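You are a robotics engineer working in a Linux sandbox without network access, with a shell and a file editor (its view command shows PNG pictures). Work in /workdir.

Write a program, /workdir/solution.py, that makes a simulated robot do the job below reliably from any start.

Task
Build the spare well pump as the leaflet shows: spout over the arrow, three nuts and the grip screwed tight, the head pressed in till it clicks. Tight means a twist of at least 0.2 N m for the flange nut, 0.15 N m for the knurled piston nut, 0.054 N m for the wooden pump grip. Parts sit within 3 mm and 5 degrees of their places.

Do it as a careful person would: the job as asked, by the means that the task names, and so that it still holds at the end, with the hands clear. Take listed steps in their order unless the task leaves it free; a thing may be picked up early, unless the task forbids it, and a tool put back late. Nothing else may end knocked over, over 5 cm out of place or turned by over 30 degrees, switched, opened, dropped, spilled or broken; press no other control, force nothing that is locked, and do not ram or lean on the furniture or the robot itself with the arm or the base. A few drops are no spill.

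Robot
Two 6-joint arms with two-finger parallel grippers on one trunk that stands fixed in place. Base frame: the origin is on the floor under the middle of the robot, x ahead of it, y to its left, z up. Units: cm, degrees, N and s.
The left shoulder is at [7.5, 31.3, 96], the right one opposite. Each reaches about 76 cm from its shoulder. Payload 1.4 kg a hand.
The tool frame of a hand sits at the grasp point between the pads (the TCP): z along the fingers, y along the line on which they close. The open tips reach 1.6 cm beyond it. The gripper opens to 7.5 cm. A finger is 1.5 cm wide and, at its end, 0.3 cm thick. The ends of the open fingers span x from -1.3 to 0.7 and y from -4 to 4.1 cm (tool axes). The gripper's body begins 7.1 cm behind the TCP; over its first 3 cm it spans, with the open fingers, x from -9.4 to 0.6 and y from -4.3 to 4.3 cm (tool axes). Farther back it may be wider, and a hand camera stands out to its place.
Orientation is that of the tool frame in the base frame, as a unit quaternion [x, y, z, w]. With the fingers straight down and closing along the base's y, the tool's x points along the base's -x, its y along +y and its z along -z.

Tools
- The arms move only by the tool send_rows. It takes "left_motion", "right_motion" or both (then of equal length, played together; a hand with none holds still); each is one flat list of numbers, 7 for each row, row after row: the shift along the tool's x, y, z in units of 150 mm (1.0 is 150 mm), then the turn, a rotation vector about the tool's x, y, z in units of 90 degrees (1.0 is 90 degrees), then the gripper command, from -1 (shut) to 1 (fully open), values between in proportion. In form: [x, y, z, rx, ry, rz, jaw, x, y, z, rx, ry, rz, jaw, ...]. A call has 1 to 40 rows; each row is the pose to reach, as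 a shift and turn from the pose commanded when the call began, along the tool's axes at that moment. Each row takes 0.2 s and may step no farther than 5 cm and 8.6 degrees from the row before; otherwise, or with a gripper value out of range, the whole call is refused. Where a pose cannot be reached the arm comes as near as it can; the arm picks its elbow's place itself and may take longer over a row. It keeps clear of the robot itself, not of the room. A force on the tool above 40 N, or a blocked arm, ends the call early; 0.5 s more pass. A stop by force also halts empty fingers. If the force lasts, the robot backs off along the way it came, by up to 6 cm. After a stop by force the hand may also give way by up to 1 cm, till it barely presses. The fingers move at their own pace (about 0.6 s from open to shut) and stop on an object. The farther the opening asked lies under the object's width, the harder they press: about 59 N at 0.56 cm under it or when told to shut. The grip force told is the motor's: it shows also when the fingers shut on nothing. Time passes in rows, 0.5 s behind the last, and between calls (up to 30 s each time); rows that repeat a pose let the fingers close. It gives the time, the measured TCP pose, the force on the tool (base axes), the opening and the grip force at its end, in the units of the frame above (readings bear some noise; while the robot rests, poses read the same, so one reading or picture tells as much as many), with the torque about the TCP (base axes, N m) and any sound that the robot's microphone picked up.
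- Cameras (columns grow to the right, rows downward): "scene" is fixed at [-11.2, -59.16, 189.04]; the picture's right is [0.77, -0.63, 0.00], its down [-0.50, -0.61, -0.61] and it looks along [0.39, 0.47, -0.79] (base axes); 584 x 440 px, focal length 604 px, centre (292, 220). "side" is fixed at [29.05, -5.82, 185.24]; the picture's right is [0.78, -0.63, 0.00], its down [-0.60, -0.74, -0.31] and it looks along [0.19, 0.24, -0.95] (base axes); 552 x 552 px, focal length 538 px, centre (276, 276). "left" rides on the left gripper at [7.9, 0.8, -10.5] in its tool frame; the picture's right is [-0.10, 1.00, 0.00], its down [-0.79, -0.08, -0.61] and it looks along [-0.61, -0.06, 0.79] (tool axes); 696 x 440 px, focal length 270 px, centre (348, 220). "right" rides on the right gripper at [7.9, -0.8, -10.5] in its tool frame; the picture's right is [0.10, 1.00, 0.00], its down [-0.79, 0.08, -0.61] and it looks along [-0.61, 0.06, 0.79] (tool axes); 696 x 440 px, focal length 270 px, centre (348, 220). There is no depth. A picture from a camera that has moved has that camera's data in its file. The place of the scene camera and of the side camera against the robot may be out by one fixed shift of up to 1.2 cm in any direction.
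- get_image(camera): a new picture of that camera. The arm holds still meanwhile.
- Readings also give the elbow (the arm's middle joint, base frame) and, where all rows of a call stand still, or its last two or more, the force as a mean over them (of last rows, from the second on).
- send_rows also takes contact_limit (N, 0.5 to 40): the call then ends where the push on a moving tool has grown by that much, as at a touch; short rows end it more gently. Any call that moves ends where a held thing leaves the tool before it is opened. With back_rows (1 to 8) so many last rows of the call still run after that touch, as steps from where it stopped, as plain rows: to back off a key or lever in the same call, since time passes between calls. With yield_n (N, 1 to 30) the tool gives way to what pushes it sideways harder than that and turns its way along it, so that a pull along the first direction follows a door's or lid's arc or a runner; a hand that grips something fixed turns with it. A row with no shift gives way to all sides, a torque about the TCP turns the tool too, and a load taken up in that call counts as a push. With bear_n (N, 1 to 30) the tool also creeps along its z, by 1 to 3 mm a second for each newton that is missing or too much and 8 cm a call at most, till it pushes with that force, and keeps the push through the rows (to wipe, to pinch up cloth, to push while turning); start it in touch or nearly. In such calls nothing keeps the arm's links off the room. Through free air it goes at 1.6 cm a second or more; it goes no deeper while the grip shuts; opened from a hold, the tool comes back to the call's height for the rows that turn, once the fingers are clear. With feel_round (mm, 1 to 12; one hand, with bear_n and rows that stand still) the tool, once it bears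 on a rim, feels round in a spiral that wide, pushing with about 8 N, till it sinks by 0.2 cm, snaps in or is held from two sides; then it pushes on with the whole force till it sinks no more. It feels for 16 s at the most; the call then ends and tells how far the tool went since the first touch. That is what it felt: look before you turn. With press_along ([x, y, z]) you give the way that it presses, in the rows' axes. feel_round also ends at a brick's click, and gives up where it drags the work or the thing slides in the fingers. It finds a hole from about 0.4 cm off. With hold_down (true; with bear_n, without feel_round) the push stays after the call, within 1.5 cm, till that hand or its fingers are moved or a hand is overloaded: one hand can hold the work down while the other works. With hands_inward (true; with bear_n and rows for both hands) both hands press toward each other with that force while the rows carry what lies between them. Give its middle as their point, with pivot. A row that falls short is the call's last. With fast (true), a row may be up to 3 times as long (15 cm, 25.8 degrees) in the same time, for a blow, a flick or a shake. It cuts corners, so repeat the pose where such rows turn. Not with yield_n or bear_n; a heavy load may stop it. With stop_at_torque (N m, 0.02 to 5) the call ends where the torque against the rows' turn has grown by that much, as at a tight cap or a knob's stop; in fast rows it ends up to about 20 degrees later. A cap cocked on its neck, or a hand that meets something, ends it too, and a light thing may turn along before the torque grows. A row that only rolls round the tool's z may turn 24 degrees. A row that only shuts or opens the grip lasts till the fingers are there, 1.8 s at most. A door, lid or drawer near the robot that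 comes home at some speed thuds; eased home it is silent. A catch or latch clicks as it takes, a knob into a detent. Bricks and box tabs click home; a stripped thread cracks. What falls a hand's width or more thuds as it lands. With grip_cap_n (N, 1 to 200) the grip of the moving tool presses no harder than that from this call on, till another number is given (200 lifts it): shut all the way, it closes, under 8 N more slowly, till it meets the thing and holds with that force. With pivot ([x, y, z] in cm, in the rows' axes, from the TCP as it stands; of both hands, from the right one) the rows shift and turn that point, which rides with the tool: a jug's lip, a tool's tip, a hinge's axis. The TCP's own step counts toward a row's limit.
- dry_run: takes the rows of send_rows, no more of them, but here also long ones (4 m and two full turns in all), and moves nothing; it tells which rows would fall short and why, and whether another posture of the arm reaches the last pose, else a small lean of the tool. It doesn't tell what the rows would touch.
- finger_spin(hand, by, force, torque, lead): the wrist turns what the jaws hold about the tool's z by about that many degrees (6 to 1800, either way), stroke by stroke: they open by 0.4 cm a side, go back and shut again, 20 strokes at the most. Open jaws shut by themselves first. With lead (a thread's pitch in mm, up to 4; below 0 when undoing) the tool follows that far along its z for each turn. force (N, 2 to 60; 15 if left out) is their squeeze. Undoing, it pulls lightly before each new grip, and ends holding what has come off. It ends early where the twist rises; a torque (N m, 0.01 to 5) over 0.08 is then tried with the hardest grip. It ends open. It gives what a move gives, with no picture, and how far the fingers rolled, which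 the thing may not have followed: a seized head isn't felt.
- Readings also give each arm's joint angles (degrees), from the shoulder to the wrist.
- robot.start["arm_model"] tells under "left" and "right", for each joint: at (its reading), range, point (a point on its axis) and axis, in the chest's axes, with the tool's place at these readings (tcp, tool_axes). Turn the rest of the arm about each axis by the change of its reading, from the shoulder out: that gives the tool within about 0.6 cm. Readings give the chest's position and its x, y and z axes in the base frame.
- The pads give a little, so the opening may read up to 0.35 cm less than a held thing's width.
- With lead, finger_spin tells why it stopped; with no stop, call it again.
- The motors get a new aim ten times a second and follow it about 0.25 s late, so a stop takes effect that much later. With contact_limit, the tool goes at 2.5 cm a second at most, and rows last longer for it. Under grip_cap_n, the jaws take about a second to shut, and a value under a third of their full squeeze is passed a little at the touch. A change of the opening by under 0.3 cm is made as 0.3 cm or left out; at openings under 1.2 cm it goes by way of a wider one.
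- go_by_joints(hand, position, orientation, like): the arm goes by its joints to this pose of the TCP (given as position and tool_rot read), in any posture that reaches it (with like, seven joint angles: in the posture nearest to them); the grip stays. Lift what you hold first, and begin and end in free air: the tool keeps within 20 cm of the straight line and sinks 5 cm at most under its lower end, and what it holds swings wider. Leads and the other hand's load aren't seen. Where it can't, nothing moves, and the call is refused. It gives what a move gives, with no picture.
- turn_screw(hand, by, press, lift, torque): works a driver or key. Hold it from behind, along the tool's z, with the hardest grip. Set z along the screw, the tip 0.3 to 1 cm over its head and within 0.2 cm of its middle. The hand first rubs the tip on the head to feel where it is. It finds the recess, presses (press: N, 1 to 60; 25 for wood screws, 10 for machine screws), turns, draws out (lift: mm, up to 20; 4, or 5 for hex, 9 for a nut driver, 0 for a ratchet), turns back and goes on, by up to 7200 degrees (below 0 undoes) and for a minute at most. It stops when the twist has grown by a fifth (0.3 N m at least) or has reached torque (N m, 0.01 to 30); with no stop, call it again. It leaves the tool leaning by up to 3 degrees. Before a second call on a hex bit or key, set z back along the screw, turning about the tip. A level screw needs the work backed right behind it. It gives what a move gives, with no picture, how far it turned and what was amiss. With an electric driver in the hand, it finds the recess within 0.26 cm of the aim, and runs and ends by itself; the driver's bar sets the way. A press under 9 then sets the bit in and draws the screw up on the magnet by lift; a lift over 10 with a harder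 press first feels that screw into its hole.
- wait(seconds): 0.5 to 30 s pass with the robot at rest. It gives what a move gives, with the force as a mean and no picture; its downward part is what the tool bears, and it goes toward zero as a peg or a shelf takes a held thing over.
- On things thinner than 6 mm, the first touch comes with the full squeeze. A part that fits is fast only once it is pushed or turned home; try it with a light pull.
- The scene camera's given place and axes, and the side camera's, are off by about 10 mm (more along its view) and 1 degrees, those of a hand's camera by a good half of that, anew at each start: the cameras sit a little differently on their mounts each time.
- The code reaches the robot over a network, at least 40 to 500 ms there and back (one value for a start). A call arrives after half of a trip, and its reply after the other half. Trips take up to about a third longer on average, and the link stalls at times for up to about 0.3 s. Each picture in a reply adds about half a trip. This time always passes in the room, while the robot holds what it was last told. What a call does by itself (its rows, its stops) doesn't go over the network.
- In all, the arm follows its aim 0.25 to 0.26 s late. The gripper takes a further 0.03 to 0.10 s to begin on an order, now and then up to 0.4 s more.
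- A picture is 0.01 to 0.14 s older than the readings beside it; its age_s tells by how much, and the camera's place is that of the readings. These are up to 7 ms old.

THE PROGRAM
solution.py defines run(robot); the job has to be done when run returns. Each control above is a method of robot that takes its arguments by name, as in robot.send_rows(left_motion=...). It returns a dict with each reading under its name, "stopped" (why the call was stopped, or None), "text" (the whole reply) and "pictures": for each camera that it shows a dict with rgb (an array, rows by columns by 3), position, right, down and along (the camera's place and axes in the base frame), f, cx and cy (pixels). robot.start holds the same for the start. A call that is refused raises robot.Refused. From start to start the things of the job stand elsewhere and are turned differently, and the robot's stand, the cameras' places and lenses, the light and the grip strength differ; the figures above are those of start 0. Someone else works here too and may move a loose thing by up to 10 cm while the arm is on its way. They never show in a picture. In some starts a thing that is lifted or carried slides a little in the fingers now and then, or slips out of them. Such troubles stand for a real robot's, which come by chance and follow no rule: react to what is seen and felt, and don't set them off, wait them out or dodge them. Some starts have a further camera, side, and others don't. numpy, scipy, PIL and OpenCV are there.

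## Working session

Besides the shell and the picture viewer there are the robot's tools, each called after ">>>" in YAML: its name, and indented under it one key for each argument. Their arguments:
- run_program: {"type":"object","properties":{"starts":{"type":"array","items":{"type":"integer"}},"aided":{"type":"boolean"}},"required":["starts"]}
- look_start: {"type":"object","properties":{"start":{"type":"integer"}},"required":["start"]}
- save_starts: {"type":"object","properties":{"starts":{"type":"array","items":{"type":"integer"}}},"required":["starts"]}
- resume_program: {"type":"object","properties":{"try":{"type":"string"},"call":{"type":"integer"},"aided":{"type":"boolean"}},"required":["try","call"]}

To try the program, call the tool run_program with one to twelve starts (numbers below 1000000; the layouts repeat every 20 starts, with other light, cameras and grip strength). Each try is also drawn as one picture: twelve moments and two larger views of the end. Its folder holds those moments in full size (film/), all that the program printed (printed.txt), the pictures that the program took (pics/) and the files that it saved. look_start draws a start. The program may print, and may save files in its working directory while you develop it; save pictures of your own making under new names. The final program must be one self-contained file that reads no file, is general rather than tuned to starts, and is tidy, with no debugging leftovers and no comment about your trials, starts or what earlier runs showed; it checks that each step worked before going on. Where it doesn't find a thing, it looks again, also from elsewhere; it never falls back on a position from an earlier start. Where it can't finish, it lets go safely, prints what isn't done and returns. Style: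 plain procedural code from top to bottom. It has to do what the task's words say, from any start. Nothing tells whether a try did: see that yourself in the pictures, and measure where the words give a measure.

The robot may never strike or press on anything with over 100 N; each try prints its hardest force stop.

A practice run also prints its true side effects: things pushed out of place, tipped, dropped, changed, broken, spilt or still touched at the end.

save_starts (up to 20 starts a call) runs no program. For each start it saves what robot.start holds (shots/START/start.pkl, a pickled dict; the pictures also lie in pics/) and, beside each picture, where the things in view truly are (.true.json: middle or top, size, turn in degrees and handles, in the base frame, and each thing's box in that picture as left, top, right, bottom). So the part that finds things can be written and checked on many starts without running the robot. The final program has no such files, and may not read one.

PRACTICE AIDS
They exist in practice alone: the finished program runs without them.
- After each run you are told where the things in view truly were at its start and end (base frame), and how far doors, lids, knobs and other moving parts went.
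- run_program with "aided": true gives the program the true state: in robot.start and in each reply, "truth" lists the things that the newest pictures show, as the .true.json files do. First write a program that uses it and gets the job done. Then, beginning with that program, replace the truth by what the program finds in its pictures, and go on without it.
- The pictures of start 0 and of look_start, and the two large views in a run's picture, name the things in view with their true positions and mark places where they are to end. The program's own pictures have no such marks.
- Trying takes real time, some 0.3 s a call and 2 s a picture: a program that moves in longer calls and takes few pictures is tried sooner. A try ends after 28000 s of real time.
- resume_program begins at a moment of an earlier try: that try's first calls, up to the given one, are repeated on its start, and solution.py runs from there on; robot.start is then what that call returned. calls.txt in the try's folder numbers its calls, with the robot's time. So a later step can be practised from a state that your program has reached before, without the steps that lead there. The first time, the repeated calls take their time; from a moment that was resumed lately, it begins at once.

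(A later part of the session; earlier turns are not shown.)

View /workdir/v/a.png

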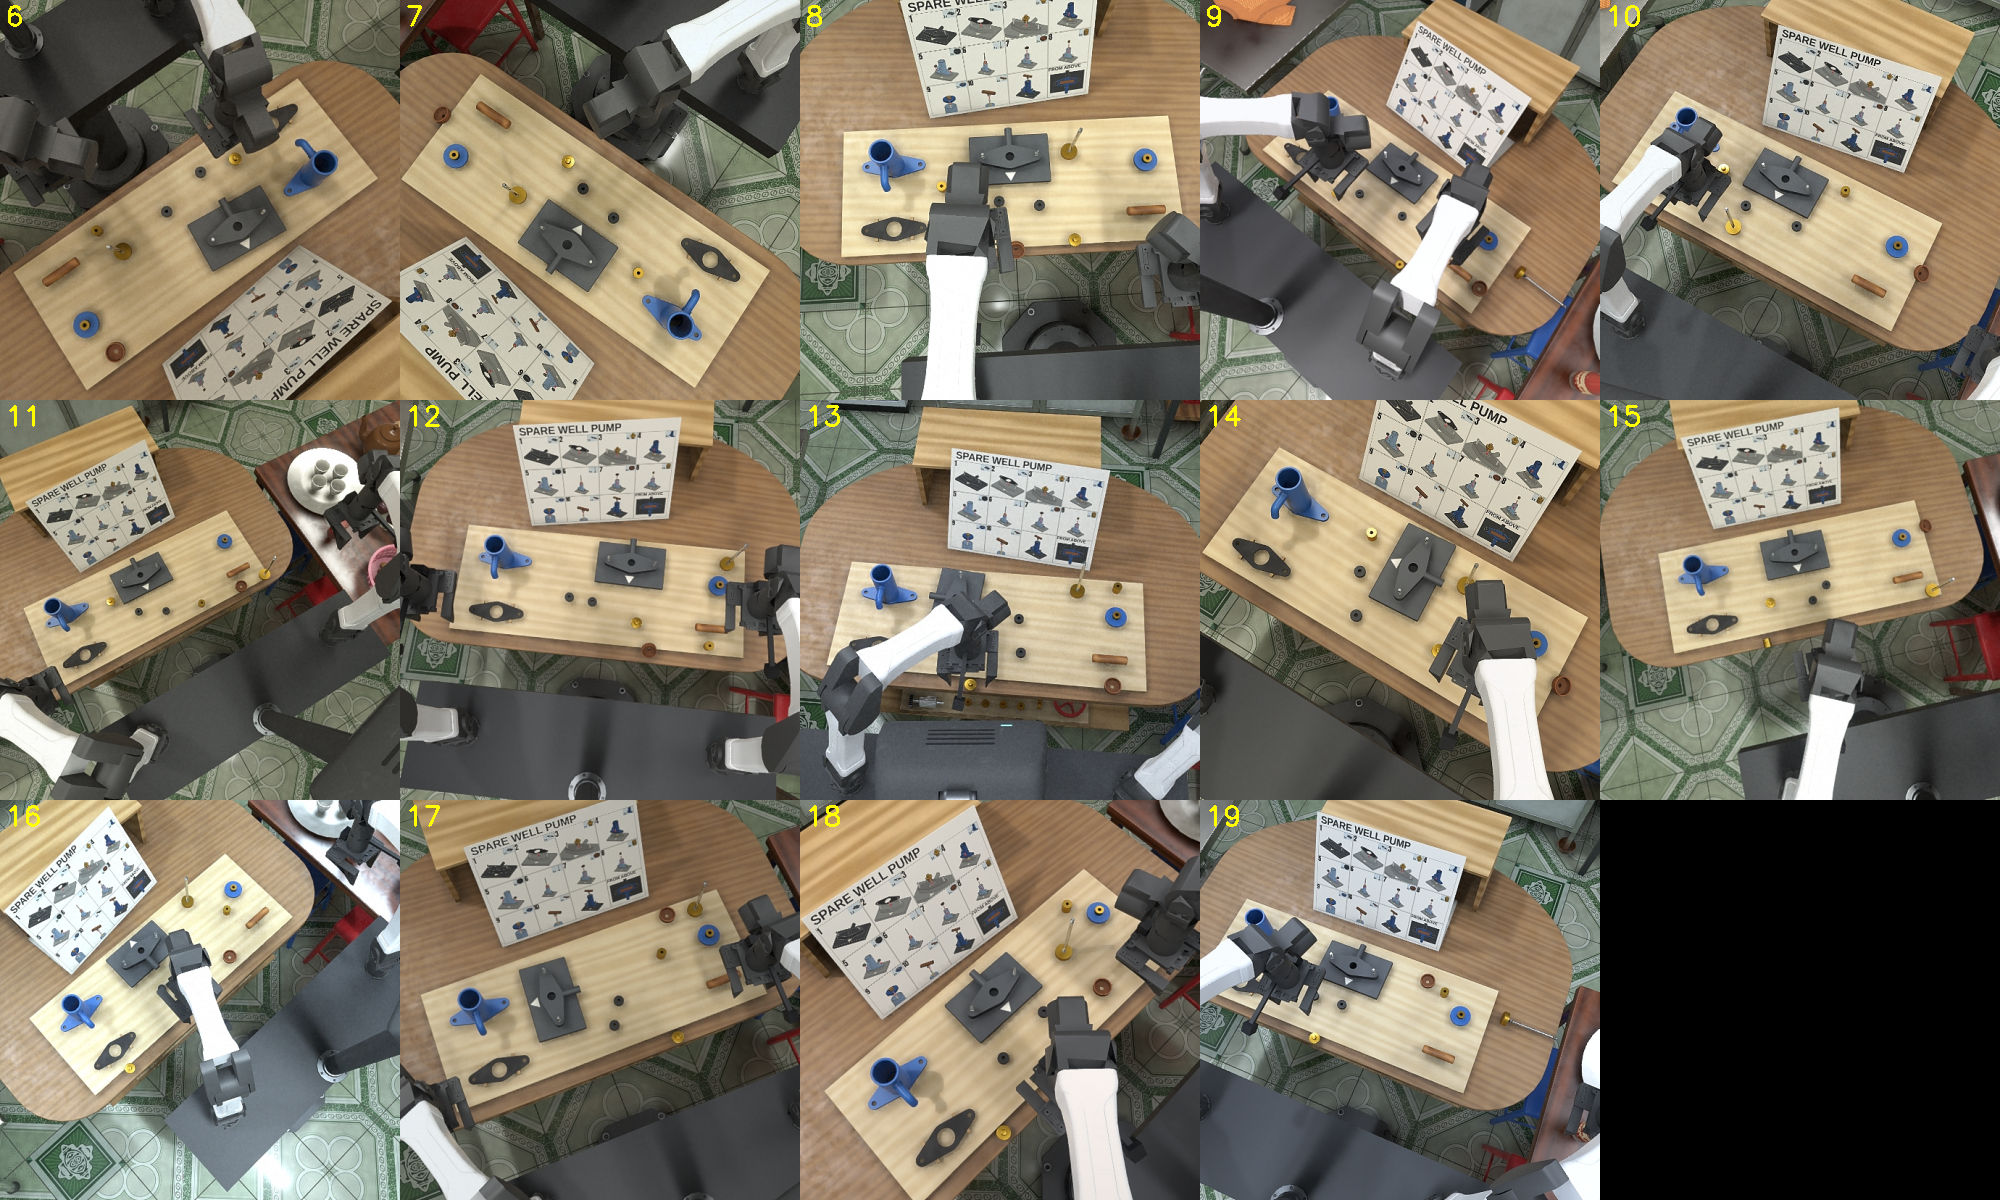

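```bash
cd /workdir; mkdir -p dev; cat > dev/lib0.py <<'EOF'
import numpy as np, cv2, pickle, os, time
from scipy.spatial.transform import Rotation as Rot
np.set_printoptions(precision=2, suppress=True, linewidth=160)
CMD = {}
JAW = {'left': 1.0, 'right': 1.0}
LAST = {}
LOG = []
def pose_of(r, h):
    return np.array(r[h + '_position'], float), Rot.from_quat(r[h + '_tool_rot']).as_matrix()
def init(robot):
    for h in ('left', 'right'):
        CMD[h] = pose_of(robot.start, h)
    LAST['r'] = robot.start
def down(yaw=0.0, pitch=0.0, roll=0.0):
    R0 = np.diag([-1.0, 1.0, -1.0])
    return Rot.from_euler('z', yaw, degrees=True).as_matrix() @ Rot.from_euler('y', -pitch, degrees=True).as_matrix() @ Rot.from_euler('x', roll, degrees=True).as_matrix() @ R0
def rows_to(h, p, R, jaw, step=3.0, turn=7.0, hold=0):
    p0, R0 = CMD[h]
    d = R0.T @ (np.asarray(p, float) - p0)
    w = Rot.from_matrix(R0.T @ R).as_rotvec(degrees=True)
    n = int(max(1, np.ceil(np.linalg.norm(d) / step), np.ceil(np.linalg.norm(w) / turn)))
    rows = []
    for i in list(range(1, n + 1)) + [n] * hold:
        rows += list(d * i / n / 15) + list(w * i / n / 90) + [jaw]
    return [float(v) for v in rows]
def move(robot, h, p, R=None, jaw=None, step=3.0, turn=7.0, hold=0, **kw):
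    if R is None: R = CMD[h][1]
    if jaw is not None: JAW[h] = jaw
    r = robot.send_rows(**{h + '_motion': rows_to(h, p, R, JAW[h], step, turn, hold)}, **kw)
    CMD[h] = (np.asarray(p, float), R)
    LAST['r'] = r
    pm, Rm = pose_of(r, h)
    print(h, 'cmd', np.asarray(p, float), 'err', pm - p, 'rot', Rot.from_matrix(Rm @ R.T).as_rotvec(degrees=True), 'F', r[h + '_force'], 'stop', r['stopped'], 't', r['t'])
    return r
def snap(robot, cam, tag):
    r = robot.get_image(camera=cam)
    LOG.append((tag, r))
    return r
def dump():
    pickle.dump(LOG, open('log.pkl', 'wb'))
EOF
cat > dev/e1.py <<'EOF'
def run(robot):
    init(robot)
    print(os.getcwd(), os.listdir('.'), os.path.exists('/workdir/dev'))
    print([m for m in dir(robot) if not m.startswith('_')])
    print(robot.start.get('truth'))
    r = move(robot, 'left', [30, 30, 100], down())
    print(r['text']); print({k: v for k, v in r.items() if k not in ('text', 'pictures')}); print(list(r['pictures']))
    for y in (14, 2, -8):
        for x, z in ((60, 100), (60, 90)):
            r = move(robot, 'left', [x, y, z], down(0, 25 if z > 95 else 20))
            r = snap(robot, 'left', 'leaf')
    print(r['text'])
    move(robot, 'left', [40, 10, 100], down())
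    for p in ([53.6, 2, 86], [53.6, 2, 82], [50, 31, 92], [37, 31, 80], [46.6, 19.7, 79], [43.6, 12.4, 77]):
        move(robot, 'left', [p[0], p[1], 94], down())
        move(robot, 'left', p, down())
        snap(robot, 'left', 'part')
        move(robot, 'left', [p[0], p[1], 94], down())
    move(robot, 'left', [30, 35, 100], down())
    for p in ([41.3, -11, 78], [61.3, -24.3, 78], [51, -32, 92], [33, -28, 80], [43.6, -35.5, 92]):
        move(robot, 'right', [p[0], p[1], 98], down())
        move(robot, 'right', p, down())
        snap(robot, 'right', 'part')
        move(robot, 'right', [p[0], p[1], 98], down())
    dump()
EOF
cat dev/lib0.py dev/e1.py > solution.py
```

```text
(no output)
```

>>> run_program:
  starts: [1]
  aided: true

```text
start 1: the program ran to its end; ended at 71 s after 59 calls; force stops 2, the hardest at 40 N; side effects: none; picture: runs/002_start1/film.png
truly, at the start (base frame, cm): pump foot middle [53.6, 2.0, 76.4], turned -90.0 degrees; rubber gasket middle [37.0, 31.0, 74.1], turned -90.0 degrees; brass poppet middle [46.6, 19.7, 74.8], turned -60.0 degrees; pump barrel middle [50.4, 31.0, 79.4], turned -90.0 degrees; pump piston middle [43.6, -35.5, 81.4], turned 82.0 degrees; leather seal middle [61.3, -24.3, 73.9], turned -168.0 degrees; flange nut middle [43.6, 12.4, 74.0], turned -70.0 degrees; flange nut middle [36.2, 2.9, 74.0], turned 74.0 degrees; knurled piston nut middle [41.3, -11.0, 74.5], turned 5.0 degrees; pump head middle [51.0, -32.0, 74.6], turned -90.0 degrees; wooden pump grip middle [38.0, -30.0, 75.1], turned -90.0 degrees; pump board middle [47.0, 2.0, 73.2], turned -90.0 degrees
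truly, at the end (base frame, cm): pump foot middle [53.6, 2.0, 76.4], turned -90.0 degrees; rubber gasket middle [37.1, 31.1, 74.1], turned -88.0 degrees; brass poppet middle [46.6, 19.7, 74.8], turned -60.0 degrees; pump barrel middle [47.8, 31.9, 77.0], turned -94.0 degrees; pump piston middle [43.6, -35.5, 81.4], turned 82.0 degrees; leather seal middle [61.3, -24.3, 73.9], turned -168.0 degrees; flange nut middle [43.3, 12.4, 74.0], turned -70.0 degrees; flange nut middle [36.2, 2.9, 74.0], turned 75.0 degrees; knurled piston nut middle [41.3, -11.0, 74.5], turned 5.0 degrees; pump head middle [51.0, -32.0, 74.6], turned -90.0 degrees; wooden pump grip middle [38.0, -30.0, 75.1], turned -90.0 degrees
he commanded pose is now the measured one t 36.2
left cmd [46.6 19.7 94. ] err [-8.45 14.03 -3.17] rot [-0.46 10.33  0.  ] F [-0.2, -0.1, -1.3] stop None t 38.0
left cmd [43.6 12.4 94. ] err [-8.28 13.94 -2.5 ] rot [-0.34 10.21 -0.23] F [3.2, -0.7, -0.9] stop None t 39.2
left cmd [43.6 12.4 77. ] err [-10.62  13.81   0.72] rot [-0.23 10.21 -0.11] F [2.0, 0.3, -0.3] stop stopped in row 6 (left hand): the force on the tool passed its limit at 40 N (the readings are from after the stop); the commanded pose is now the measured one t 41.1
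left cmd [43.6 12.4 94. ] err [-7.4  13.67  0.3 ] rot [-0.23 10.1   0.  ] F [0.7, 0.0, -1.1] stop None t 43.1
left cmd [ 30.  35. 100.] err [-1.77  5.65 -0.23] rot [-0.46  9.98  0.11] F [1.1, 1.2, -0.8] stop None t 45.1
right cmd [ 41.3 -11.   98. ] err [-0.53 -0.73 -0.18] rot [ 0.11 -0.23  0.23] F [-3.7, -1.7, -1.7] stop None t 48.5
right cmd [ 41.3 -11.   78. ] err [-0.39 -0.8  -0.15] rot [ 0.23 -0.34  0.  ] F [-0.7, -0.8, 0.7] stop None t 50.5
right cmd [ 41.3 -11.   98. ] err [-0.32 -1.17 -0.24] rot [ 0.11 -0.23  0.  ] F [-4.2, -1.0, -1.8] stop None t 52.7
right cmd [ 61.3 -24.3  98. ] err [-19.66  11.65  -0.37] rot [ 0.23 -0.46 -0.11] F [-5.7, -2.6, -2.8] stop None t 53.5
right cmd [ 61.3 -24.3  78. ] err [-19.33  11.9   -0.01] rot [ 0.23 -0.57 -0.11] F [-0.4, 0.5, 1.1] stop None t 55.5
right cmd [ 61.3 -24.3  98. ] err [-19.89  11.91  -0.26] rot [ 0.34 -0.46  0.11] F [-3.7, -1.0, -2.1] stop None t 57.7
right cmd [ 51. -32.  98.] err [-19.56  11.64  -0.34] rot [ 0.11 -0.46 -0.11] F [2.6, 1.0, 2.5] stop None t 59.3
right cmd [ 51. -32.  92.] err [-19.43  11.77  -0.36] rot [ 0.23 -0.57 -0.11] F [0.3, 0.6, 1.0] stop None t 60.3
right cmd [ 51. -32.  98.] err [-19.55  11.68  -0.53] rot [ 0.11 -0.46 -0.11] F [0.0, 0.7, -1.7] stop None t 61.5
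right cmd [ 33. -28.  98.] err [-19.75  11.79  -0.55] rot [ 0.57 -0.23  0.11] F [0.9, 0.8, 0.6] stop None t 63.6
right cmd [ 33. -28.  80.] err [-19.74  11.6    7.64] rot [ 0.46 -0.23 -0.23] F [-1.7, 0.1, 1.5] stop None t 65.0
right cmd [ 33. -28.  98.] err [-19.85  11.76   4.03] rot [ 0.46 -0.23  0.  ] F [-1.3, -0.9, -1.9] stop None t 66.7
right cmd [ 43.6 -35.5  98. ] err [-20.07  11.75   4.12] rot [ 0.11 -0.46 -0.23] F [-2.6, -0.5, -1.4] stop None t 68.3
right cmd [ 43.6 -35.5  92. ] err [-19.96  11.65   4.2 ] rot [ 0.11 -0.46 -0.23] F [-0.2, 0.8, 1.4] stop None t 69.4
right cmd [ 43.6 -35.5  98. ] err [-19.73  11.5    4.16] rot [ 0.11 -0.57 -0.23] F [-1.7, -0.9, -0.9] stop None t 70.5
```

```bash
cd /workdir; ls -R runs | head -100; cat runs/002_start1/printed.txt | cut -c1-900 | head -90; head -20 runs/002_start1/calls.txt | cut -c1-300
```

```text
runs:
002_start1

runs/002_start1:
calls.txt
film
film.png
log.pkl
pics
printed.txt
solution.py

runs/002_start1/film:
00_0s.png
01_6s.png
02_13s.png
03_18s.png
04_24s.png
05_30s.png
06_43s.png
07_49s.png
08_56s.png
09_62s.png
10_67s.png
11_71s.png

runs/002_start1/pics:
000_left.json
000_left.png
000_right.json
000_right.png
000_scene.json
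000_scene.png
000_side.json
000_side.png
003_left.json
003_left.png
006_left.json
006_left.png
008_left.json
008_left.png
010_left.json
010_left.png
012_left.json
012_left.png
015_left.json
015_left.png
020_left.json
020_left.png
024_left.json
024_left.png
029_left.json
029_left.png
034_left.json
034_left.png
039_left.json
039_left.png
043_left.json
043_left.png
050_right.json
050_right.png
055_right.json
055_right.png
059_right.json
059_right.png
064_right.json
064_right.png
069_right.json
069_right.png
/workdir/runs/002_start1 ['.link', 'solution.py', 'printed.txt', 'pics'] True
['Refused', 'start']
[{'name': 'pump foot', 'centre': [53.6, 2.0, 76.4], 'size': [20.0, 13.8, 6.4], 'yaw': -90.0, 'tilt': 0, 'foot_top_z': [73.2, 79.6]}, {'name': 'rubber gasket', 'centre': [37.0, 31.0, 74.1], 'size': [15.8, 6.0, 0.3], 'yaw': -90.0, 'tilt': 0, 'foot_top_z': [74.0, 74.3]}, {'name': 'brass poppet', 'centre': [46.6, 19.7, 74.8], 'size': [3.1, 3.1, 3.3], 'yaw': -60.0, 'tilt': 0, 'foot_top_z': [73.2, 76.5]}, {'name': 'pump barrel', 'centre': [50.4, 31.0, 79.4], 'size': [15.8, 11.3, 12.5], 'yaw': -90.0, 'tilt': 0, 'foot_top_z': [73.2, 85.7]}, {'name': 'pump piston', 'centre': [43.6, -35.5, 81.4], 'size': [4.1, 4.1, 16.5], 'yaw': 82.0, 'tilt': 0, 'foot_top_z': [73.2, 89.7]}, {'name': 'leather seal', 'centre': [61.3, -24.3, 73.9], 'size': [4.3, 4.3, 1.4], 'yaw': -168.0, 'tilt': 0, 'foot_top_z': [73.2, 74.6]}, {'name': 'flange nut', 'centre': [43.6, 12.4, 74.0], 'size': [2.7, 2.7, 1.6], 'yaw': -70.0,
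left cmd [ 30.  30. 100.] err [-0.05 -0.01  0.  ] rot [0.34 0.23 0.23] F [-0.9, 0.1, -1.0] stop None t 2.0
t: 2.0
left_position: [29.95, 29.99, 100.0]
left_tool_rot: [-0.002, 1.0, 0.003, -0.002]
left_force: [-0.9, 0.1, -1.0]
left_wrist_torque: [0.04, 0.01, 0.0]
left_finger_gap: 7.5
left_grip_force: 0.1
left_joint angles: [0.1, 2.7, 0.0, 97.3, 80.2, 90.3, 0.3]
left_elbow: [9.33, 30.0, 122.4]
right_position: [23.84, -48.5, 101.57]
right_tool_rot: [0.001, 1.0, -0.005, -0.001]
right_force: [-0.1, -0.2, 0.2]
right_wrist_torque: [0.01, 0.02, 0.03]
right_finger_gap: 7.5
right_grip_force: 0.0
right_joint angles: [-39.5, 3.9, 0.0, 92.4, 83.4, 90.5, -39.3]
right_elbow: [8.9, -32.4, 122.29]
left joints allow a turn about the tool's z of: [120.0, -120.0]
chest position: [-0.0, 0.0, 96.01]
chest axes: [[1.0, 0.0, 0.0], [0.0, 1.0, 0.0], [0.0, 0.0, 1.0]]
{'stopped': None, 't': 2.0, 'left_position': [29.95, 29.99, 100.0], 'left_tool_rot': [-0.002, 1.0, 0.003, -0.002], 'left_force': [-0.9, 0.1, -1.0], 'left_wrist_torque': [0.04, 0.01, 0.0], 'left_finger_gap': 7.5, 'left_grip_force': 0.1, 'left_joint angles': [0.1, 2.7, 0.0, 97.3, 80.2, 90.3, 0.3], 'left_elbow': [9.33, 30.0, 122.4], 'right_position': [23.84, -48.5, 101.57], 'right_tool_rot': [0.001, 1.0, -0.005, -0.001], 'right_force': [-0.1, -0.2, 0.2], 'right_wrist_torque': [0.01, 0.02, 0.03], 'right_finger_gap': 7.5, 'right_grip_force': 0.0, 'right_joint angles': [-39.5, 3.9, 0.0, 92.4, 83.4, 90.5, -39.3], 'right_elbow': [8.9, -32.4, 122.29], "left joints allow a turn about the tool's z of": [120.0, -120.0], 'chest position': [-0.0, 0.0, 96.01], 'chest axes': [[1.0, 0.0, 0.0], [0.0, 1.0, 0.0], [0.0, 0.0, 1.0]], 'truth': [{'name': 'pump foot', 'centre': [53.6, 2.0, 76.4], 'size': [20.0, 1
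[]
left cmd [ 60.  14. 100.] err [-6.97  3.39 -0.35] rot [ 0.19  6.36 -0.31] F [3.5, -1.0, 0.7] stop None t 4.6
left cmd [60. 14. 90.] err [-7.29  3.47  0.18] rot [-0.13  4.26  0.09] F [-5.6, 0.9, -1.3] stop None t 6.2
left cmd [ 60.   2. 100.] err [-7.04  9.03 -4.39] rot [-0.04  7.39 -0.36] F [-0.6, -0.3, 0.0] stop None t 8.0
left cmd [60.  2. 90.] err [-8.54  8.87 -4.27] rot [-0.3   6.67 -0.29] F [-5.5, 2.0, -0.7] stop None t 9.5
left cmd [ 60.  -8. 100.] err [-8.55 14.01 -9.82] rot [ 0.55 11.11 -0.35] F [1.5, -0.4, -0.7] stop None t 10.9
left cmd [60. -8. 90.] err [-9.09 13.69 -9.36] rot [-0.47  8.75  0.03] F [-4.7, 2.4, 0.6] stop None t 12.5
taken
left cmd [ 40.  10. 100.] err [-7.71 14.   -6.3 ] rot [0.23 9.64 0.23] F [-2.7, 0.1, -0.9] stop None t 15.3
left cmd [53.6  2.  94. ] err [-8.63 14.12 -8.37] rot [ 0.    9.52 -0.11] F [-1.0, 1.7, 0.9] stop None t 17.1
left cmd [53.6  2.  86. ] err [-10.22  14.14  -8.41] rot [ 0.    9.52 -0.11] F [1.1, -0.1, 1.0] stop None t 18.3
left cmd [53.6  2.  94. ] err [-8.83 13.95 -8.79] rot [0.23 9.98 0.11] F [-3.1, 0.8, -0.5] stop None t 19.7
left cmd [53.6  2.  94. ] err [-8.76 13.94 -8.74] rot [0.23 9.87 0.11] F [-0.6, -0.6, -0.6] stop None t 20.5
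left cmd [53.6  2.  82. ] err [-10.8   14.11  -6.4 ] rot [ 0.34 10.44  0.69] F [3.2, 0.6, 32.9] stop None t 21.9
left cmd [53.6  2.  94. ] err [-8.89 13.82 -8.98] rot [ 0.23 10.21  0.23] F [-1.2, 0.5, -1.7] stop None t 23.6
left cmd [50. 31. 94.] err [-8.78 14.02 -7.93] rot [-0.23  9.64  0.11] F [-4.6, -1.8, -0.7] stop None t 26.2
left cmd [50. 31. 92.] err [-9.06 13.9  -7.82] rot [-0.23  9.64  0.23] F [-0.1, 1.1, 0.9] stop None t 27.0
left cmd [50. 31. 94.] err [-8.85 13.95 -8.05] rot [-0.34  9.87  0.11] F [-2.0, 0.7, -1.9] stop None t 28.0
left cmd [37. 31. 94.] err [-8.41 13.81 -5.62] rot [-0.34  9.76  0.23] F [2.8, 1.8, -0.4] stop None t 29.6
left cmd [37. 31. 80.] err [-10.81  13.9   -5.3 ] rot [-0.34  9.63  0.11] F [-0.3, -0.9, 1.6] stop None t 31.2
left cmd [37. 31. 94.] err [-8.44 13.52 -5.7 ] rot [-0.23  9.76 -0.11] F [-0.4, 0.0, -0.1] stop None t 33.0
left cmd [46.6 19.7 94. ] err [-8.86 13.92 -7.06] rot [ 0.    9.76 -0.11] F [-2.6, 0.3, -0.1] stop None t 34.6
left cmd [46.6 19.7 79. ] err [-11.03  13.79  -2.74] rot [-0.34 10.44  0.  ] F [-3.7, -0.9, 2.8] stop stopped in row 5 (left hand): the force on the tool passed its limit at 40 N (the readings are from after the stop); the commanded pose is now the measured one t 36.2
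left cmd [46.6 19.7 94. ] err [-8.45 14.03 -3.17] rot [-0.46 10.33  0.  ] F [-0.2, -0.1, -1.3] stop None t 38.0
left cmd [43.6 12.4 94. ] err [-8.28 13.94 -2.5 ] rot [-0.34 10.21 -0.23] F [3.2, -0.7, -0.9] stop None t 39.2
left cmd [43.6 12.4 77. ] err [-10.62  13.81   0.72] rot [-0.23 10.21 -0.11] F [2.0, 0.3, -0.3] stop stopped in row 6 (left hand): the force on the tool passed its limit at 40 N (the readings are from after the stop); the commanded pose is now the measured one t 41.1
left cmd [43.6 12.4 94. ] err [-7.4  13.67  0.3 ] rot [-0.23 10.1   0.  ] F [0.7, 0.0, -1.1] stop None t 43.1
left cmd [ 30.  35. 100.] err [-1.77  5.65 -0.23] rot [-0.46  9.98  0.11] F [1.1, 1.2, -0.8] stop None t 45.1
right cmd [ 41.3 -11.   98. ] err [-0.53 -0.73 -0.18] rot [ 0.11 -0.23  0.23] F [-3.7, -1.7, -1.7] stop None t 48.5
right cmd [ 41.3 -11.   78. ] err [-0.39 -0.8  -0.15] rot [ 0.23 -0.34  0.  ] F [-0.7, -0.8, 0.7] stop None t 50.5
right cmd [ 41.3 -11.   98. ] err [-0.32 -1.17 -0.24] rot [ 0.11 -0.23  0.  ] F [-4.2, -1.0, -1.8] stop None t 52.7
right cmd [ 61.3 -24.3  98. ] err [-19.66  11.65  -0.37] rot [ 0.23 -0.46 -0.11] F [-5.7, -2.6, -2.8] stop None t 53.5
right cmd [ 61.3 -24.3  78. ] err [-19.33  11.9   -0.01] rot [ 0.23 -0.57 -0.11] F [-0.4, 0.5, 1.1] stop None t 55.5
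right cmd [ 61.3 -24.3  98. ] err [-19.89  11.91  -0.26] rot [ 0.34 -0.46  0.11] F [-3.7, -1.0, -2.1] stop None t 57.7
right cmd [ 51. -32.  98.] err [-19.56  11.64  -0.34] rot [ 0.11 -0.46 -0.11] F [2.6, 1.0, 2.5] stop None t 59.3
right cmd [ 51. -32.  92.] err [-19.43  11.77  -0.36] rot [ 0.23 -0.57 -0.11] F [0.3, 0.6, 1.0] stop None t 60.3
right cmd [ 51. -32.  98.] err [-19.55  11.68  -0.53] rot [ 0.11 -0.46 -0.11] F [0.0, 0.7, -1.7] stop None t 61.5
right cmd [ 33. -28.  98.] err [-19.75  11.79  -0.55] rot [ 0.57 -0.23  0.11] F [0.9, 0.8, 0.6] stop None t 63.6
right cmd [ 33. -28.  80.] err [-19.74  11.6    7.64] rot [ 0.46 -0.23 -0.23] F [-1.7, 0.1, 1.5] stop None t 65.0
right cmd [ 33. -28.  98.] err [-19.85  11.76   4.03] rot [ 0.46 -0.23  0.  ] F [-1.3, -0.9, -1.9] stop None t 66.7
right cmd [ 43.6 -35.5  98. ] err [-20.07  11.75   4.12] rot [ 0.11 -0.46 -0.23] F [-2.6, -0.5, -1.4] stop None t 68.3
right cmd [ 43.6 -35.5  92. ] err [-19.96  11.65   4.2 ] rot [ 0.11 -0.46 -0.23] F [-0.2, 0.8, 1.4] stop None t 69.4
right cmd [ 43.6 -35.5  98. ] err [-19.73  11.5    4.16] rot [ 0.11 -0.57 -0.23] F [-1.7, -0.9, -0.9] stop None t 70.5
1 2.0 s send_rows
2 4.6 s send_rows
3 4.7 s get_image
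4 6.2 s send_rows
5 6.3 s get_image
6 8.0 s send_rows
7 8.1 s get_image
8 9.5 s send_rows
9 9.6 s get_image
10 10.9 s send_rows
11 11.0 s get_image
12 12.5 s send_rows
13 12.6 s get_image
14 15.3 s send_rows
15 17.1 s send_rows
16 18.3 s send_rows
17 18.4 s get_image
18 19.7 s send_rows
19 20.5 s send_rows
20 21.9 s send_rows
```

```bash
cd /workdir; python3 -c "
import cv2,numpy as np
ims=[cv2.imread(f'runs/002_start1/pics/{n}_left.png') for n in ['003','006','008','010']]
cv2.imwrite('v/a.png',np.vstack([np.hstack(ims[:2]),np.hstack(ims[2:])]))
"
```

```text
(no output)
```

View /workdir/v/a.png

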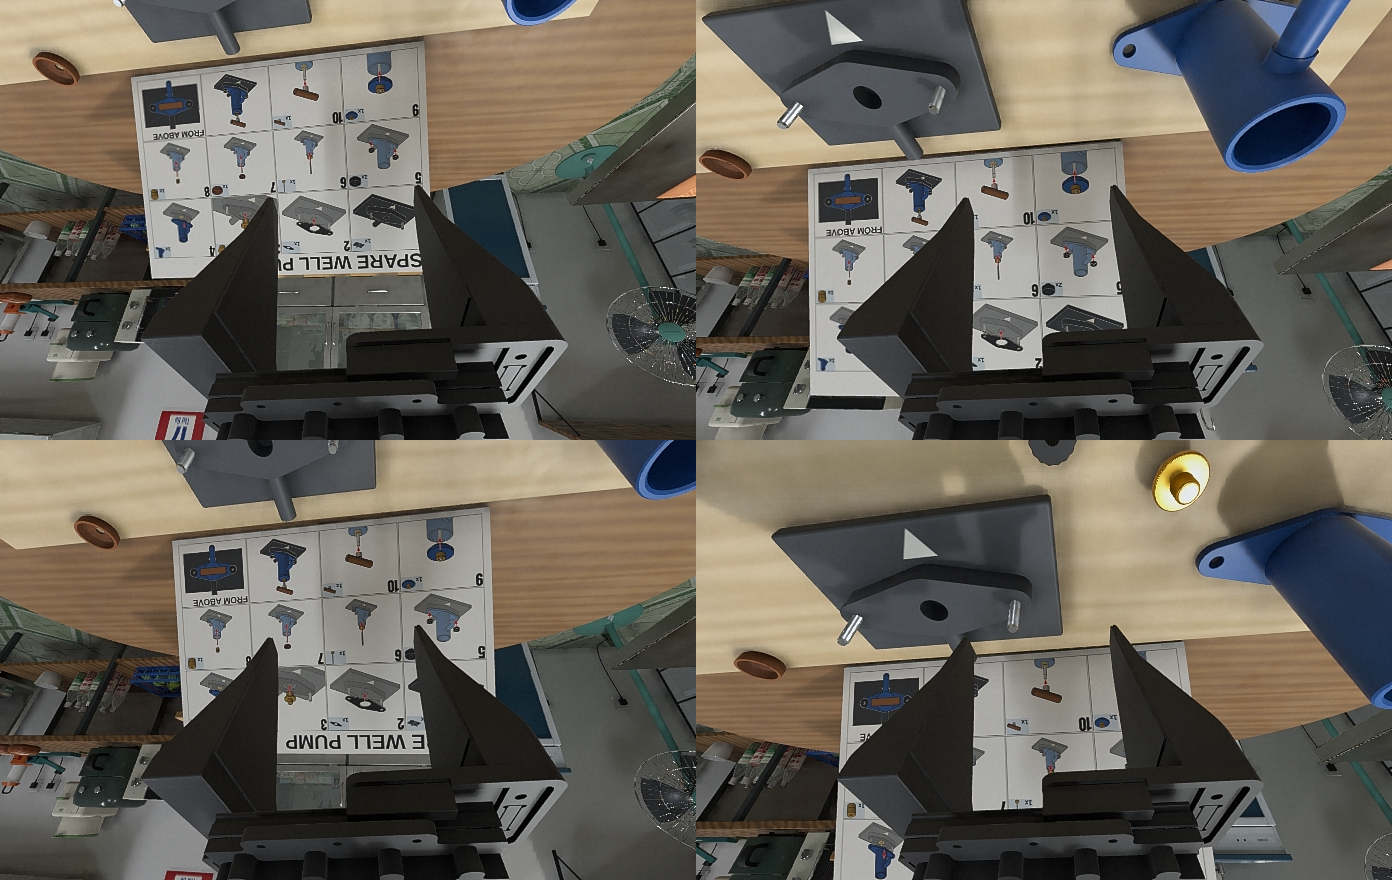

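```bash
cd /workdir; cat > dev/kin.py <<'EOF'
import numpy as np, pickle
from scipy.spatial.transform import Rotation as Rot
np.set_printoptions(precision=2, suppress=True, linewidth=160)
def fk(m, q, chest=(0,0,96)):
    R=np.eye(3); t=np.zeros(3); pts=[]
    for at,pt,ax,qi in zip(m['at'],m['point'],m['axis'],q):
        ax=np.array(ax); pt=np.array(pt)
        pts.append((R@pt+t+chest,R@ax))
        if not ax.any(): continue
        Ri=Rot.from_rotvec(ax/np.linalg.norm(ax)*np.radians(qi-at)).as_matrix()
        t=t+R@(pt-Ri@pt); R=R@Ri
    return R@np.array(m['tcp'])+t+chest, R@np.array(m['tool_axes']).T, pts
if __name__=='__main__':
    for s in (0,1,9):
        d=pickle.load(open(f'shots/{s}/start.pkl','rb'))
        for h in ('left','right'):
            p,R,pts=fk(d['arm_model'][h],[0,0,0,90,90,90,0])
            print(h,p,R.ravel())
            for a,b in pts: print('   ',a,b)
    def ray(c,u,v):
        d=c['along']+c['right']*(u-c['cx'])/c['f']+c['down']*(v-c['cy'])/c['f']; return d/np.linalg.norm(d)
    d=pickle.load(open(f'shots/1/start.pkl','rb'))['pictures']
    for c,u,v in (('scene',323,380),('side',290,131),('side',455,304)):
        r=ray(d[c],u,v); print(d[c]['position']+r*(72.5-d[c]['position'][2])/r[2])
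    for u,v in ((436,388),(579,168)):
        r=ray(d['scene'],u,v)
        for z in (90,95,100): print(d['scene']['position']+r*(z-d['scene']['position'][2])/r[2])
EOF
python3 dev/kin.py
```

```text
left [ 28.11  29.99 104.37] [-1. -0.  0. -0.  1.  0. -0.  0. -1.]
    [ 6.   30.   91.91] [ 0.  0. -1.]
    [ 8.   29.99 96.  ] [0. 1. 0.]
    [ 8.   29.99 96.  ] [0. 0. 0.]
    [  8.   30.  122.4] [ 0.  1. -0.]
    [ 32.49  29.99 128.4 ] [0. 1. 0.]
    [ 36.45  30.   121.  ] [ 1. -0.  0.]
    [ 32.51  30.   117.47] [-0. -0.  1.]
right [ 28.1  -29.99 104.38] [-1.  0.  0.  0.  1.  0. -0.  0. -1.]
    [  6.   -30.    91.91] [0. 0. 1.]
    [  8. -30.  96.] [0. 1. 0.]
    [  8. -30.  96.] [0. 0. 0.]
    [  8.  -30.  122.4] [0. 1. 0.]
    [ 32.5  -30.   128.41] [0. 1. 0.]
    [ 36.44 -30.   121.01] [-1.  0. -0.]
    [ 32.5  -30.   117.48] [ 0.  0. -1.]
left [ 28.09  30.   104.37] [-1. -0.  0. -0.  1. -0. -0. -0. -1.]
    [ 6.   30.   91.91] [ 0.  0. -1.]
    [ 8. 30. 96.] [-0.  1.  0.]
    [ 8. 30. 96.] [0. 0. 0.]
    [  7.99  30.   122.4 ] [-0.  1.  0.]
    [ 32.5   30.   128.41] [-0.  1.  0.]
    [ 36.45  30.   121.  ] [ 1.  0. -0.]
    [ 32.49  30.   117.48] [-0.  0.  1.]
right [ 28.1  -30.   104.37] [-1.  0.  0.  0.  1.  0. -0.  0. -1.]
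    [  6.   -30.    91.91] [0. 0. 1.]
    [  8.   -29.99  96.  ] [0. 1. 0.]
    [  8.   -29.99  96.  ] [0. 0. 0.]
    [  8.  -30.  122.4] [ 0.  1. -0.]
    [ 32.5  -29.99 128.4 ] [ 0.  1. -0.]
    [ 36.45 -30.   121.01] [-1.  0. -0.]
    [ 32.5  -30.   117.47] [ 0.  0. -1.]
left [ 28.1   30.   104.37] [-1. -0. -0. -0.  1.  0.  0.  0. -1.]
    [ 6.   30.   91.91] [ 0.  0. -1.]
    [ 8. 30. 96.] [-0.  1.  0.]
    [ 8. 30. 96.] [0. 0. 0.]
    [  8.   30.  122.4] [-0.  1. -0.]
    [ 32.5   29.99 128.4 ] [-0.  1. -0.]
    [ 36.45  30.   121.  ] [1. 0. 0.]
    [ 32.5   30.   117.47] [ 0. -0.  1.]
right [ 28.1  -30.   104.36] [-1. -0. -0. -0.  1.  0.  0.  0. -1.]
    [  6.   -30.    91.91] [0. 0. 1.]
    [  8. -30.  96.] [-0.  1.  0.]
    [  8. -30.  96.] [0. 0. 0.]
    [  8.  -30.  122.4] [-0.  1.  0.]
    [ 32.51 -29.99 128.39] [-0.  1.  0.]
    [ 36.45 -29.99 121.  ] [-1. -0.  0.]
    [ 32.5  -30.   117.46] [-0.  0. -1.]
[ 63.62 -17.56  72.5 ]
[63.59 23.93 72.5 ]
[ 63.94 -17.29  72.5 ]
[ 78.8  -14.05  90.  ]
[ 78.78 -16.1   95.  ]
[ 78.77 -18.15 100.  ]
[78.19 34.32 90.  ]
[78.22 28.96 95.  ]
[ 78.25  23.61 100.  ]
```

```bash
cd /workdir; cat > dev/lib0.py <<'EOF'
import numpy as np, cv2, pickle, os, time
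from scipy.spatial.transform import Rotation as Rot
np.set_printoptions(precision=2, suppress=True, linewidth=160)
CMD = {}
JAW = {'left': 1.0, 'right': 1.0}
LAST = {}
LOG = []
SIDE = {'left': 1.0, 'right': -1.0}
def ik(h, p, R):
    W = np.asarray(p, float) + R @ np.array([-4.4, 0, -16.63]) - np.array([6, 30 * SIDE[h], 96])
    phi = np.arctan2(W[1], W[0])
    A = Rot.from_euler('z', -phi).as_matrix() @ R
    z = A[:, 2]
    th = np.arctan2(z[0], z[2]) % (2 * np.pi)
    de = np.arcsin(np.clip(z[1], -1, 1))
    B = (Rot.from_euler('y', th - np.pi).as_matrix() @ Rot.from_euler('x', de).as_matrix()).T @ A
    rho = np.arctan2(-B[1, 0], -B[0, 0])
    r = np.hypot(W[0], W[1]) - 2 - 7.4 * np.sin(th)
    hh = W[2] - 7.4 * np.cos(th)
    c = (r * r + hh * hh - 26.4 ** 2 - 25.224 ** 2) / (2 * 26.4 * 25.224)
    if abs(c) > 1: return None
    e = np.arccos(c)
    q2 = np.arctan2(r, hh) - np.arctan2(25.224 * np.sin(e), 26.4 + 25.224 * np.cos(e))
    q4 = e + np.radians(13.76)
    s = SIDE[h]
    return np.degrees([-s * phi, q2, 0, q4, th - q2 - q4, np.pi / 2 + s * de, s * rho])
def margin(h, p, R):
    q = ik(h, p, R)
    if q is None: return -99
    return min(q[1] + 88, 118 - q[1], q[3] - 25, 175 - q[3], 88 - abs(q[4]), 88 - abs(q[5] - 90), 118 - abs(q[6]))
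def pose_of(r, h):
    return np.array(r[h + '_position'], float), Rot.from_quat(r[h + '_tool_rot']).as_matrix()
def init(robot):
    for h in ('left', 'right'):
        CMD[h] = pose_of(robot.start, h)
    LAST['r'] = robot.start
def down(yaw=0.0, pitch=0.0, roll=0.0):
    R0 = np.diag([-1.0, 1.0, -1.0])
    return Rot.from_euler('z', yaw, degrees=True).as_matrix() @ Rot.from_euler('y', -pitch, degrees=True).as_matrix() @ Rot.from_euler('x', roll, degrees=True).as_matrix() @ R0
def rows_to(h, p, R, jaw, step=3.0, turn=7.0, hold=0):
    p0, R0 = CMD[h]
    d = R0.T @ (np.asarray(p, float) - p0)
    w = Rot.from_matrix(R0.T @ R).as_rotvec(degrees=True)
    n = int(max(1, np.ceil(np.linalg.norm(d) / step), np.ceil(np.linalg.norm(w) / turn)))
    rows = []
    for i in list(range(1, n + 1)) + [n] * hold:
        rows += list(d * i / n / 15) + list(w * i / n / 90) + [jaw]
        mg = margin(h, p0 + R0 @ d * i / n, R0 @ Rot.from_rotvec(w * i / n, degrees=True).as_matrix())
        if mg < 0: print('   margin', i, n, mg)
    return [float(v) for v in rows]
def extra(r):
    return [l for l in r['text'].split('\n') if not l.startswith(('t:', 'left_', 'right_', 'chest', 'left joints allow', 'right joints allow'))]
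def move(robot, h, p, R=None, jaw=None, step=3.0, turn=7.0, hold=0, **kw):
    if R is None: R = CMD[h][1]
    if jaw is not None: JAW[h] = jaw
    r = robot.send_rows(**{h + '_motion': rows_to(h, p, R, JAW[h], step, turn, hold)}, **kw)
    CMD[h] = (np.asarray(p, float), R)
    LAST['r'] = r
    pm, Rm = pose_of(r, h)
    print(h, 'cmd', np.asarray(p, float), 'err', pm - p, 'rot', Rot.from_matrix(Rm @ R.T).as_rotvec(degrees=True), 'F', r[h + '_force'], 'T', r[h + '_wrist_torque'], 'gap', r[h + '_finger_gap'], 't', r['t'], extra(r))
    if 'commanded pose is now the measured' in r['text']:
        CMD[h] = (pm, Rm)
    return r
def snap(robot, cam, tag):
    r = robot.get_image(camera=cam)
    LOG.append((tag, r))
    return r
def dump():
    pickle.dump(LOG, open('log.pkl', 'wb'))
EOF
cat > dev/e2.py <<'EOF'
def plan():
    P=[]
    for h, ys in (('left', (18, 8)), ('right', (-12, -2))):
        for y in ys:
            for x, z in ((72, 98), (68, 92), (65, 87)):
                yaw = np.degrees(np.arctan2(y - 30 * SIDE[h], x - 6))
                for pitch in range(40, 90, 5):
                    if margin(h, [x, y, z], down(yaw * 0.7, pitch)) > 2: break
                P.append((h, [x, y, z], yaw * 0.7, pitch, margin(h, [x, y, z], down(yaw * 0.7, pitch))))
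    return P
def run(robot):
    init(robot)
    for h in ('left', 'right'):
        print(ik(h, *CMD[h]), robot.start[h + '_joint angles'])
        for hh, p, yaw, pitch, m in plan():
            if hh != h: continue
            move(robot, h, [50, p[1], 100], down(yaw, 50))
            move(robot, h, p, down(yaw, pitch))
            r = snap(robot, h, 'leaf')
            print(ik(h, *pose_of(r, h)), r[h + '_joint angles'])
        move(robot, h, [40, 30 * SIDE[h], 100], down(0, 30))
    move(robot, 'left', [66, 30, 100], down(0, 0))
    move(robot, 'left', CMD['left'][0] + [-3, 0, 0])
    dump()
EOF
cat dev/lib0.py dev/e2.py > solution.py; python3 -c "
from solution import *
for p in plan(): print(p)"
```

```text
('left', [72, 18, 98], np.float64(-7.213392528136223), 60, np.float64(19.33193114617803))
('left', [68, 18, 92], np.float64(-7.6678438503788335), 45, np.float64(17.936144414083493))
('left', [65, 18, 87], np.float64(-8.047594112310046), 40, np.float64(33.44873456543874))
('left', [72, 8, 98], np.float64(-12.904464176045407), 65, np.float64(13.798985760930499))
('left', [68, 8, 92], np.float64(-13.67565845668987), 50, np.float64(12.573208766260393))
('left', [65, 8, 87], np.float64(-14.314683327554807), 40, np.float64(13.034181665692472))
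('right', [72, -12, 98], np.float64(10.678583092140443), 60, np.float64(5.543464355938461))
('right', [68, -12, 92], np.float64(11.33244437991886), 50, np.float64(23.157177920781344))
('right', [65, -12, 87], np.float64(11.87630367597533), 40, np.float64(23.98910442989535))
('right', [72, -2, 98], np.float64(16.092101761456448), 70, np.float64(8.885329923234117))
('right', [68, -2, 92], np.float64(17.0131844861557), 55, np.float64(9.217948300425121))
('right', [65, -2, 87], np.float64(17.77153440376715), 45, np.float64(9.505108531242321))
```

>>> run_program:
  starts: [1]
  aided: true

```text
start 1: the program crashed; ended at 5 s after 3 calls; force stops 0; side effects: none; picture: runs/003_start1/film.png
truly, at the start (base frame, cm): pump foot middle [53.6, 2.0, 76.4], turned -90.0 degrees; rubber gasket middle [37.0, 31.0, 74.1], turned -90.0 degrees; brass poppet middle [46.6, 19.7, 74.8], turned -60.0 degrees; pump barrel middle [50.4, 31.0, 79.4], turned -90.0 degrees; pump piston middle [43.6, -35.5, 81.4], turned 82.0 degrees; leather seal middle [61.3, -24.3, 73.9], turned -168.0 degrees; flange nut middle [43.6, 12.4, 74.0], turned -70.0 degrees; flange nut middle [36.2, 2.9, 74.0], turned 74.0 degrees; knurled piston nut middle [41.3, -11.0, 74.5], turned 5.0 degrees; pump head middle [51.0, -32.0, 74.6], turned -90.0 degrees; wooden pump grip middle [38.0, -30.0, 75.1], turned -90.0 degrees; pump board middle [47.0, 2.0, 73.2], turned -90.0 degrees
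truly, at the end (base frame, cm): pump foot middle [53.6, 2.0, 76.4], turned -90.0 degrees; rubber gasket middle [37.0, 31.0, 74.1], turned -90.0 degrees; brass poppet middle [46.6, 19.7, 74.8], turned -60.0 degrees; pump barrel middle [50.4, 31.0, 79.4], turned -90.0 degrees; pump piston middle [43.6, -35.5, 81.4], turned 82.0 degrees; leather seal middle [61.3, -24.3, 73.9], turned -168.0 degrees; flange nut middle [43.6, 12.4, 74.0], turned -70.0 degrees; flange nut middle [36.2, 2.9, 74.0], turned 74.0 degrees; knurled piston nut middle [41.3, -11.0, 74.5], turned 5.0 degrees; pump head middle [51.0, -32.0, 74.6], turned -90.0 degrees; wooden pump grip middle [38.0, -30.0, 75.1], turned -90.0 degrees; pump leaflet middle [73.8, 4.5, 85.3], turned -89.0 degrees; pump board middle [47.0, 2.0, 73.2], turned -90.0 degrees
[31.15 16.14  0.   91.27 72.82 89.72 31.03] [31.2, 16.2, 0.0, 91.2, 72.9, 89.8, 31.1]
left cmd [ 50.  18. 100.] err [-0.09  0.02  0.02] rot [0.18 0.09 0.33] F [-0.2, -0.3, -0.9] T [0.01, 0.03, 0.02] gap 7.5 t 2.2 []
left cmd [72. 18. 98.] err [-0.05  0.1   0.31] rot [-0.08  0.3   0.27] F [-4.6, 0.6, 0.6] T [0.01, -0.03, 0.03] gap 7.5 t 4.4 []
Traceback (most recent call last):
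  File "solution.py", line 89, in run
    print(ik(h, *pose_of(r, h)), r[h + '_joint angles'])
                 ~~~~~~~^^^^^^
  File "solution.py", line 32, in pose_of
    return np.array(r[h + '_position'], float), Rot.from_quat(r[h + '_tool_rot']).as_matrix()
                    ~^^^^^^^^^^^^^^^^^
KeyError: 'left_position'
```

```bash
cd /workdir; python3 - <<'EOF'
s=open('dev/lib0.py').read()
s=s.replace("LOG.append((tag, r))","LOG.append((tag, r, LAST['r']))")
open('dev/lib0.py','w').write(s)
s=open('dev/e2.py').read()
s=s.replace("            print(ik(h, *pose_of(r, h)), r[h + '_joint angles'])\n","            print(list(r), ik(h, *pose_of(LAST['r'], h)), LAST['r'][h + '_joint angles'])\n")
open('dev/e2.py','w').write(s)
EOF
cat dev/lib0.py dev/e2.py > solution.py
```

```text
(no output)
```

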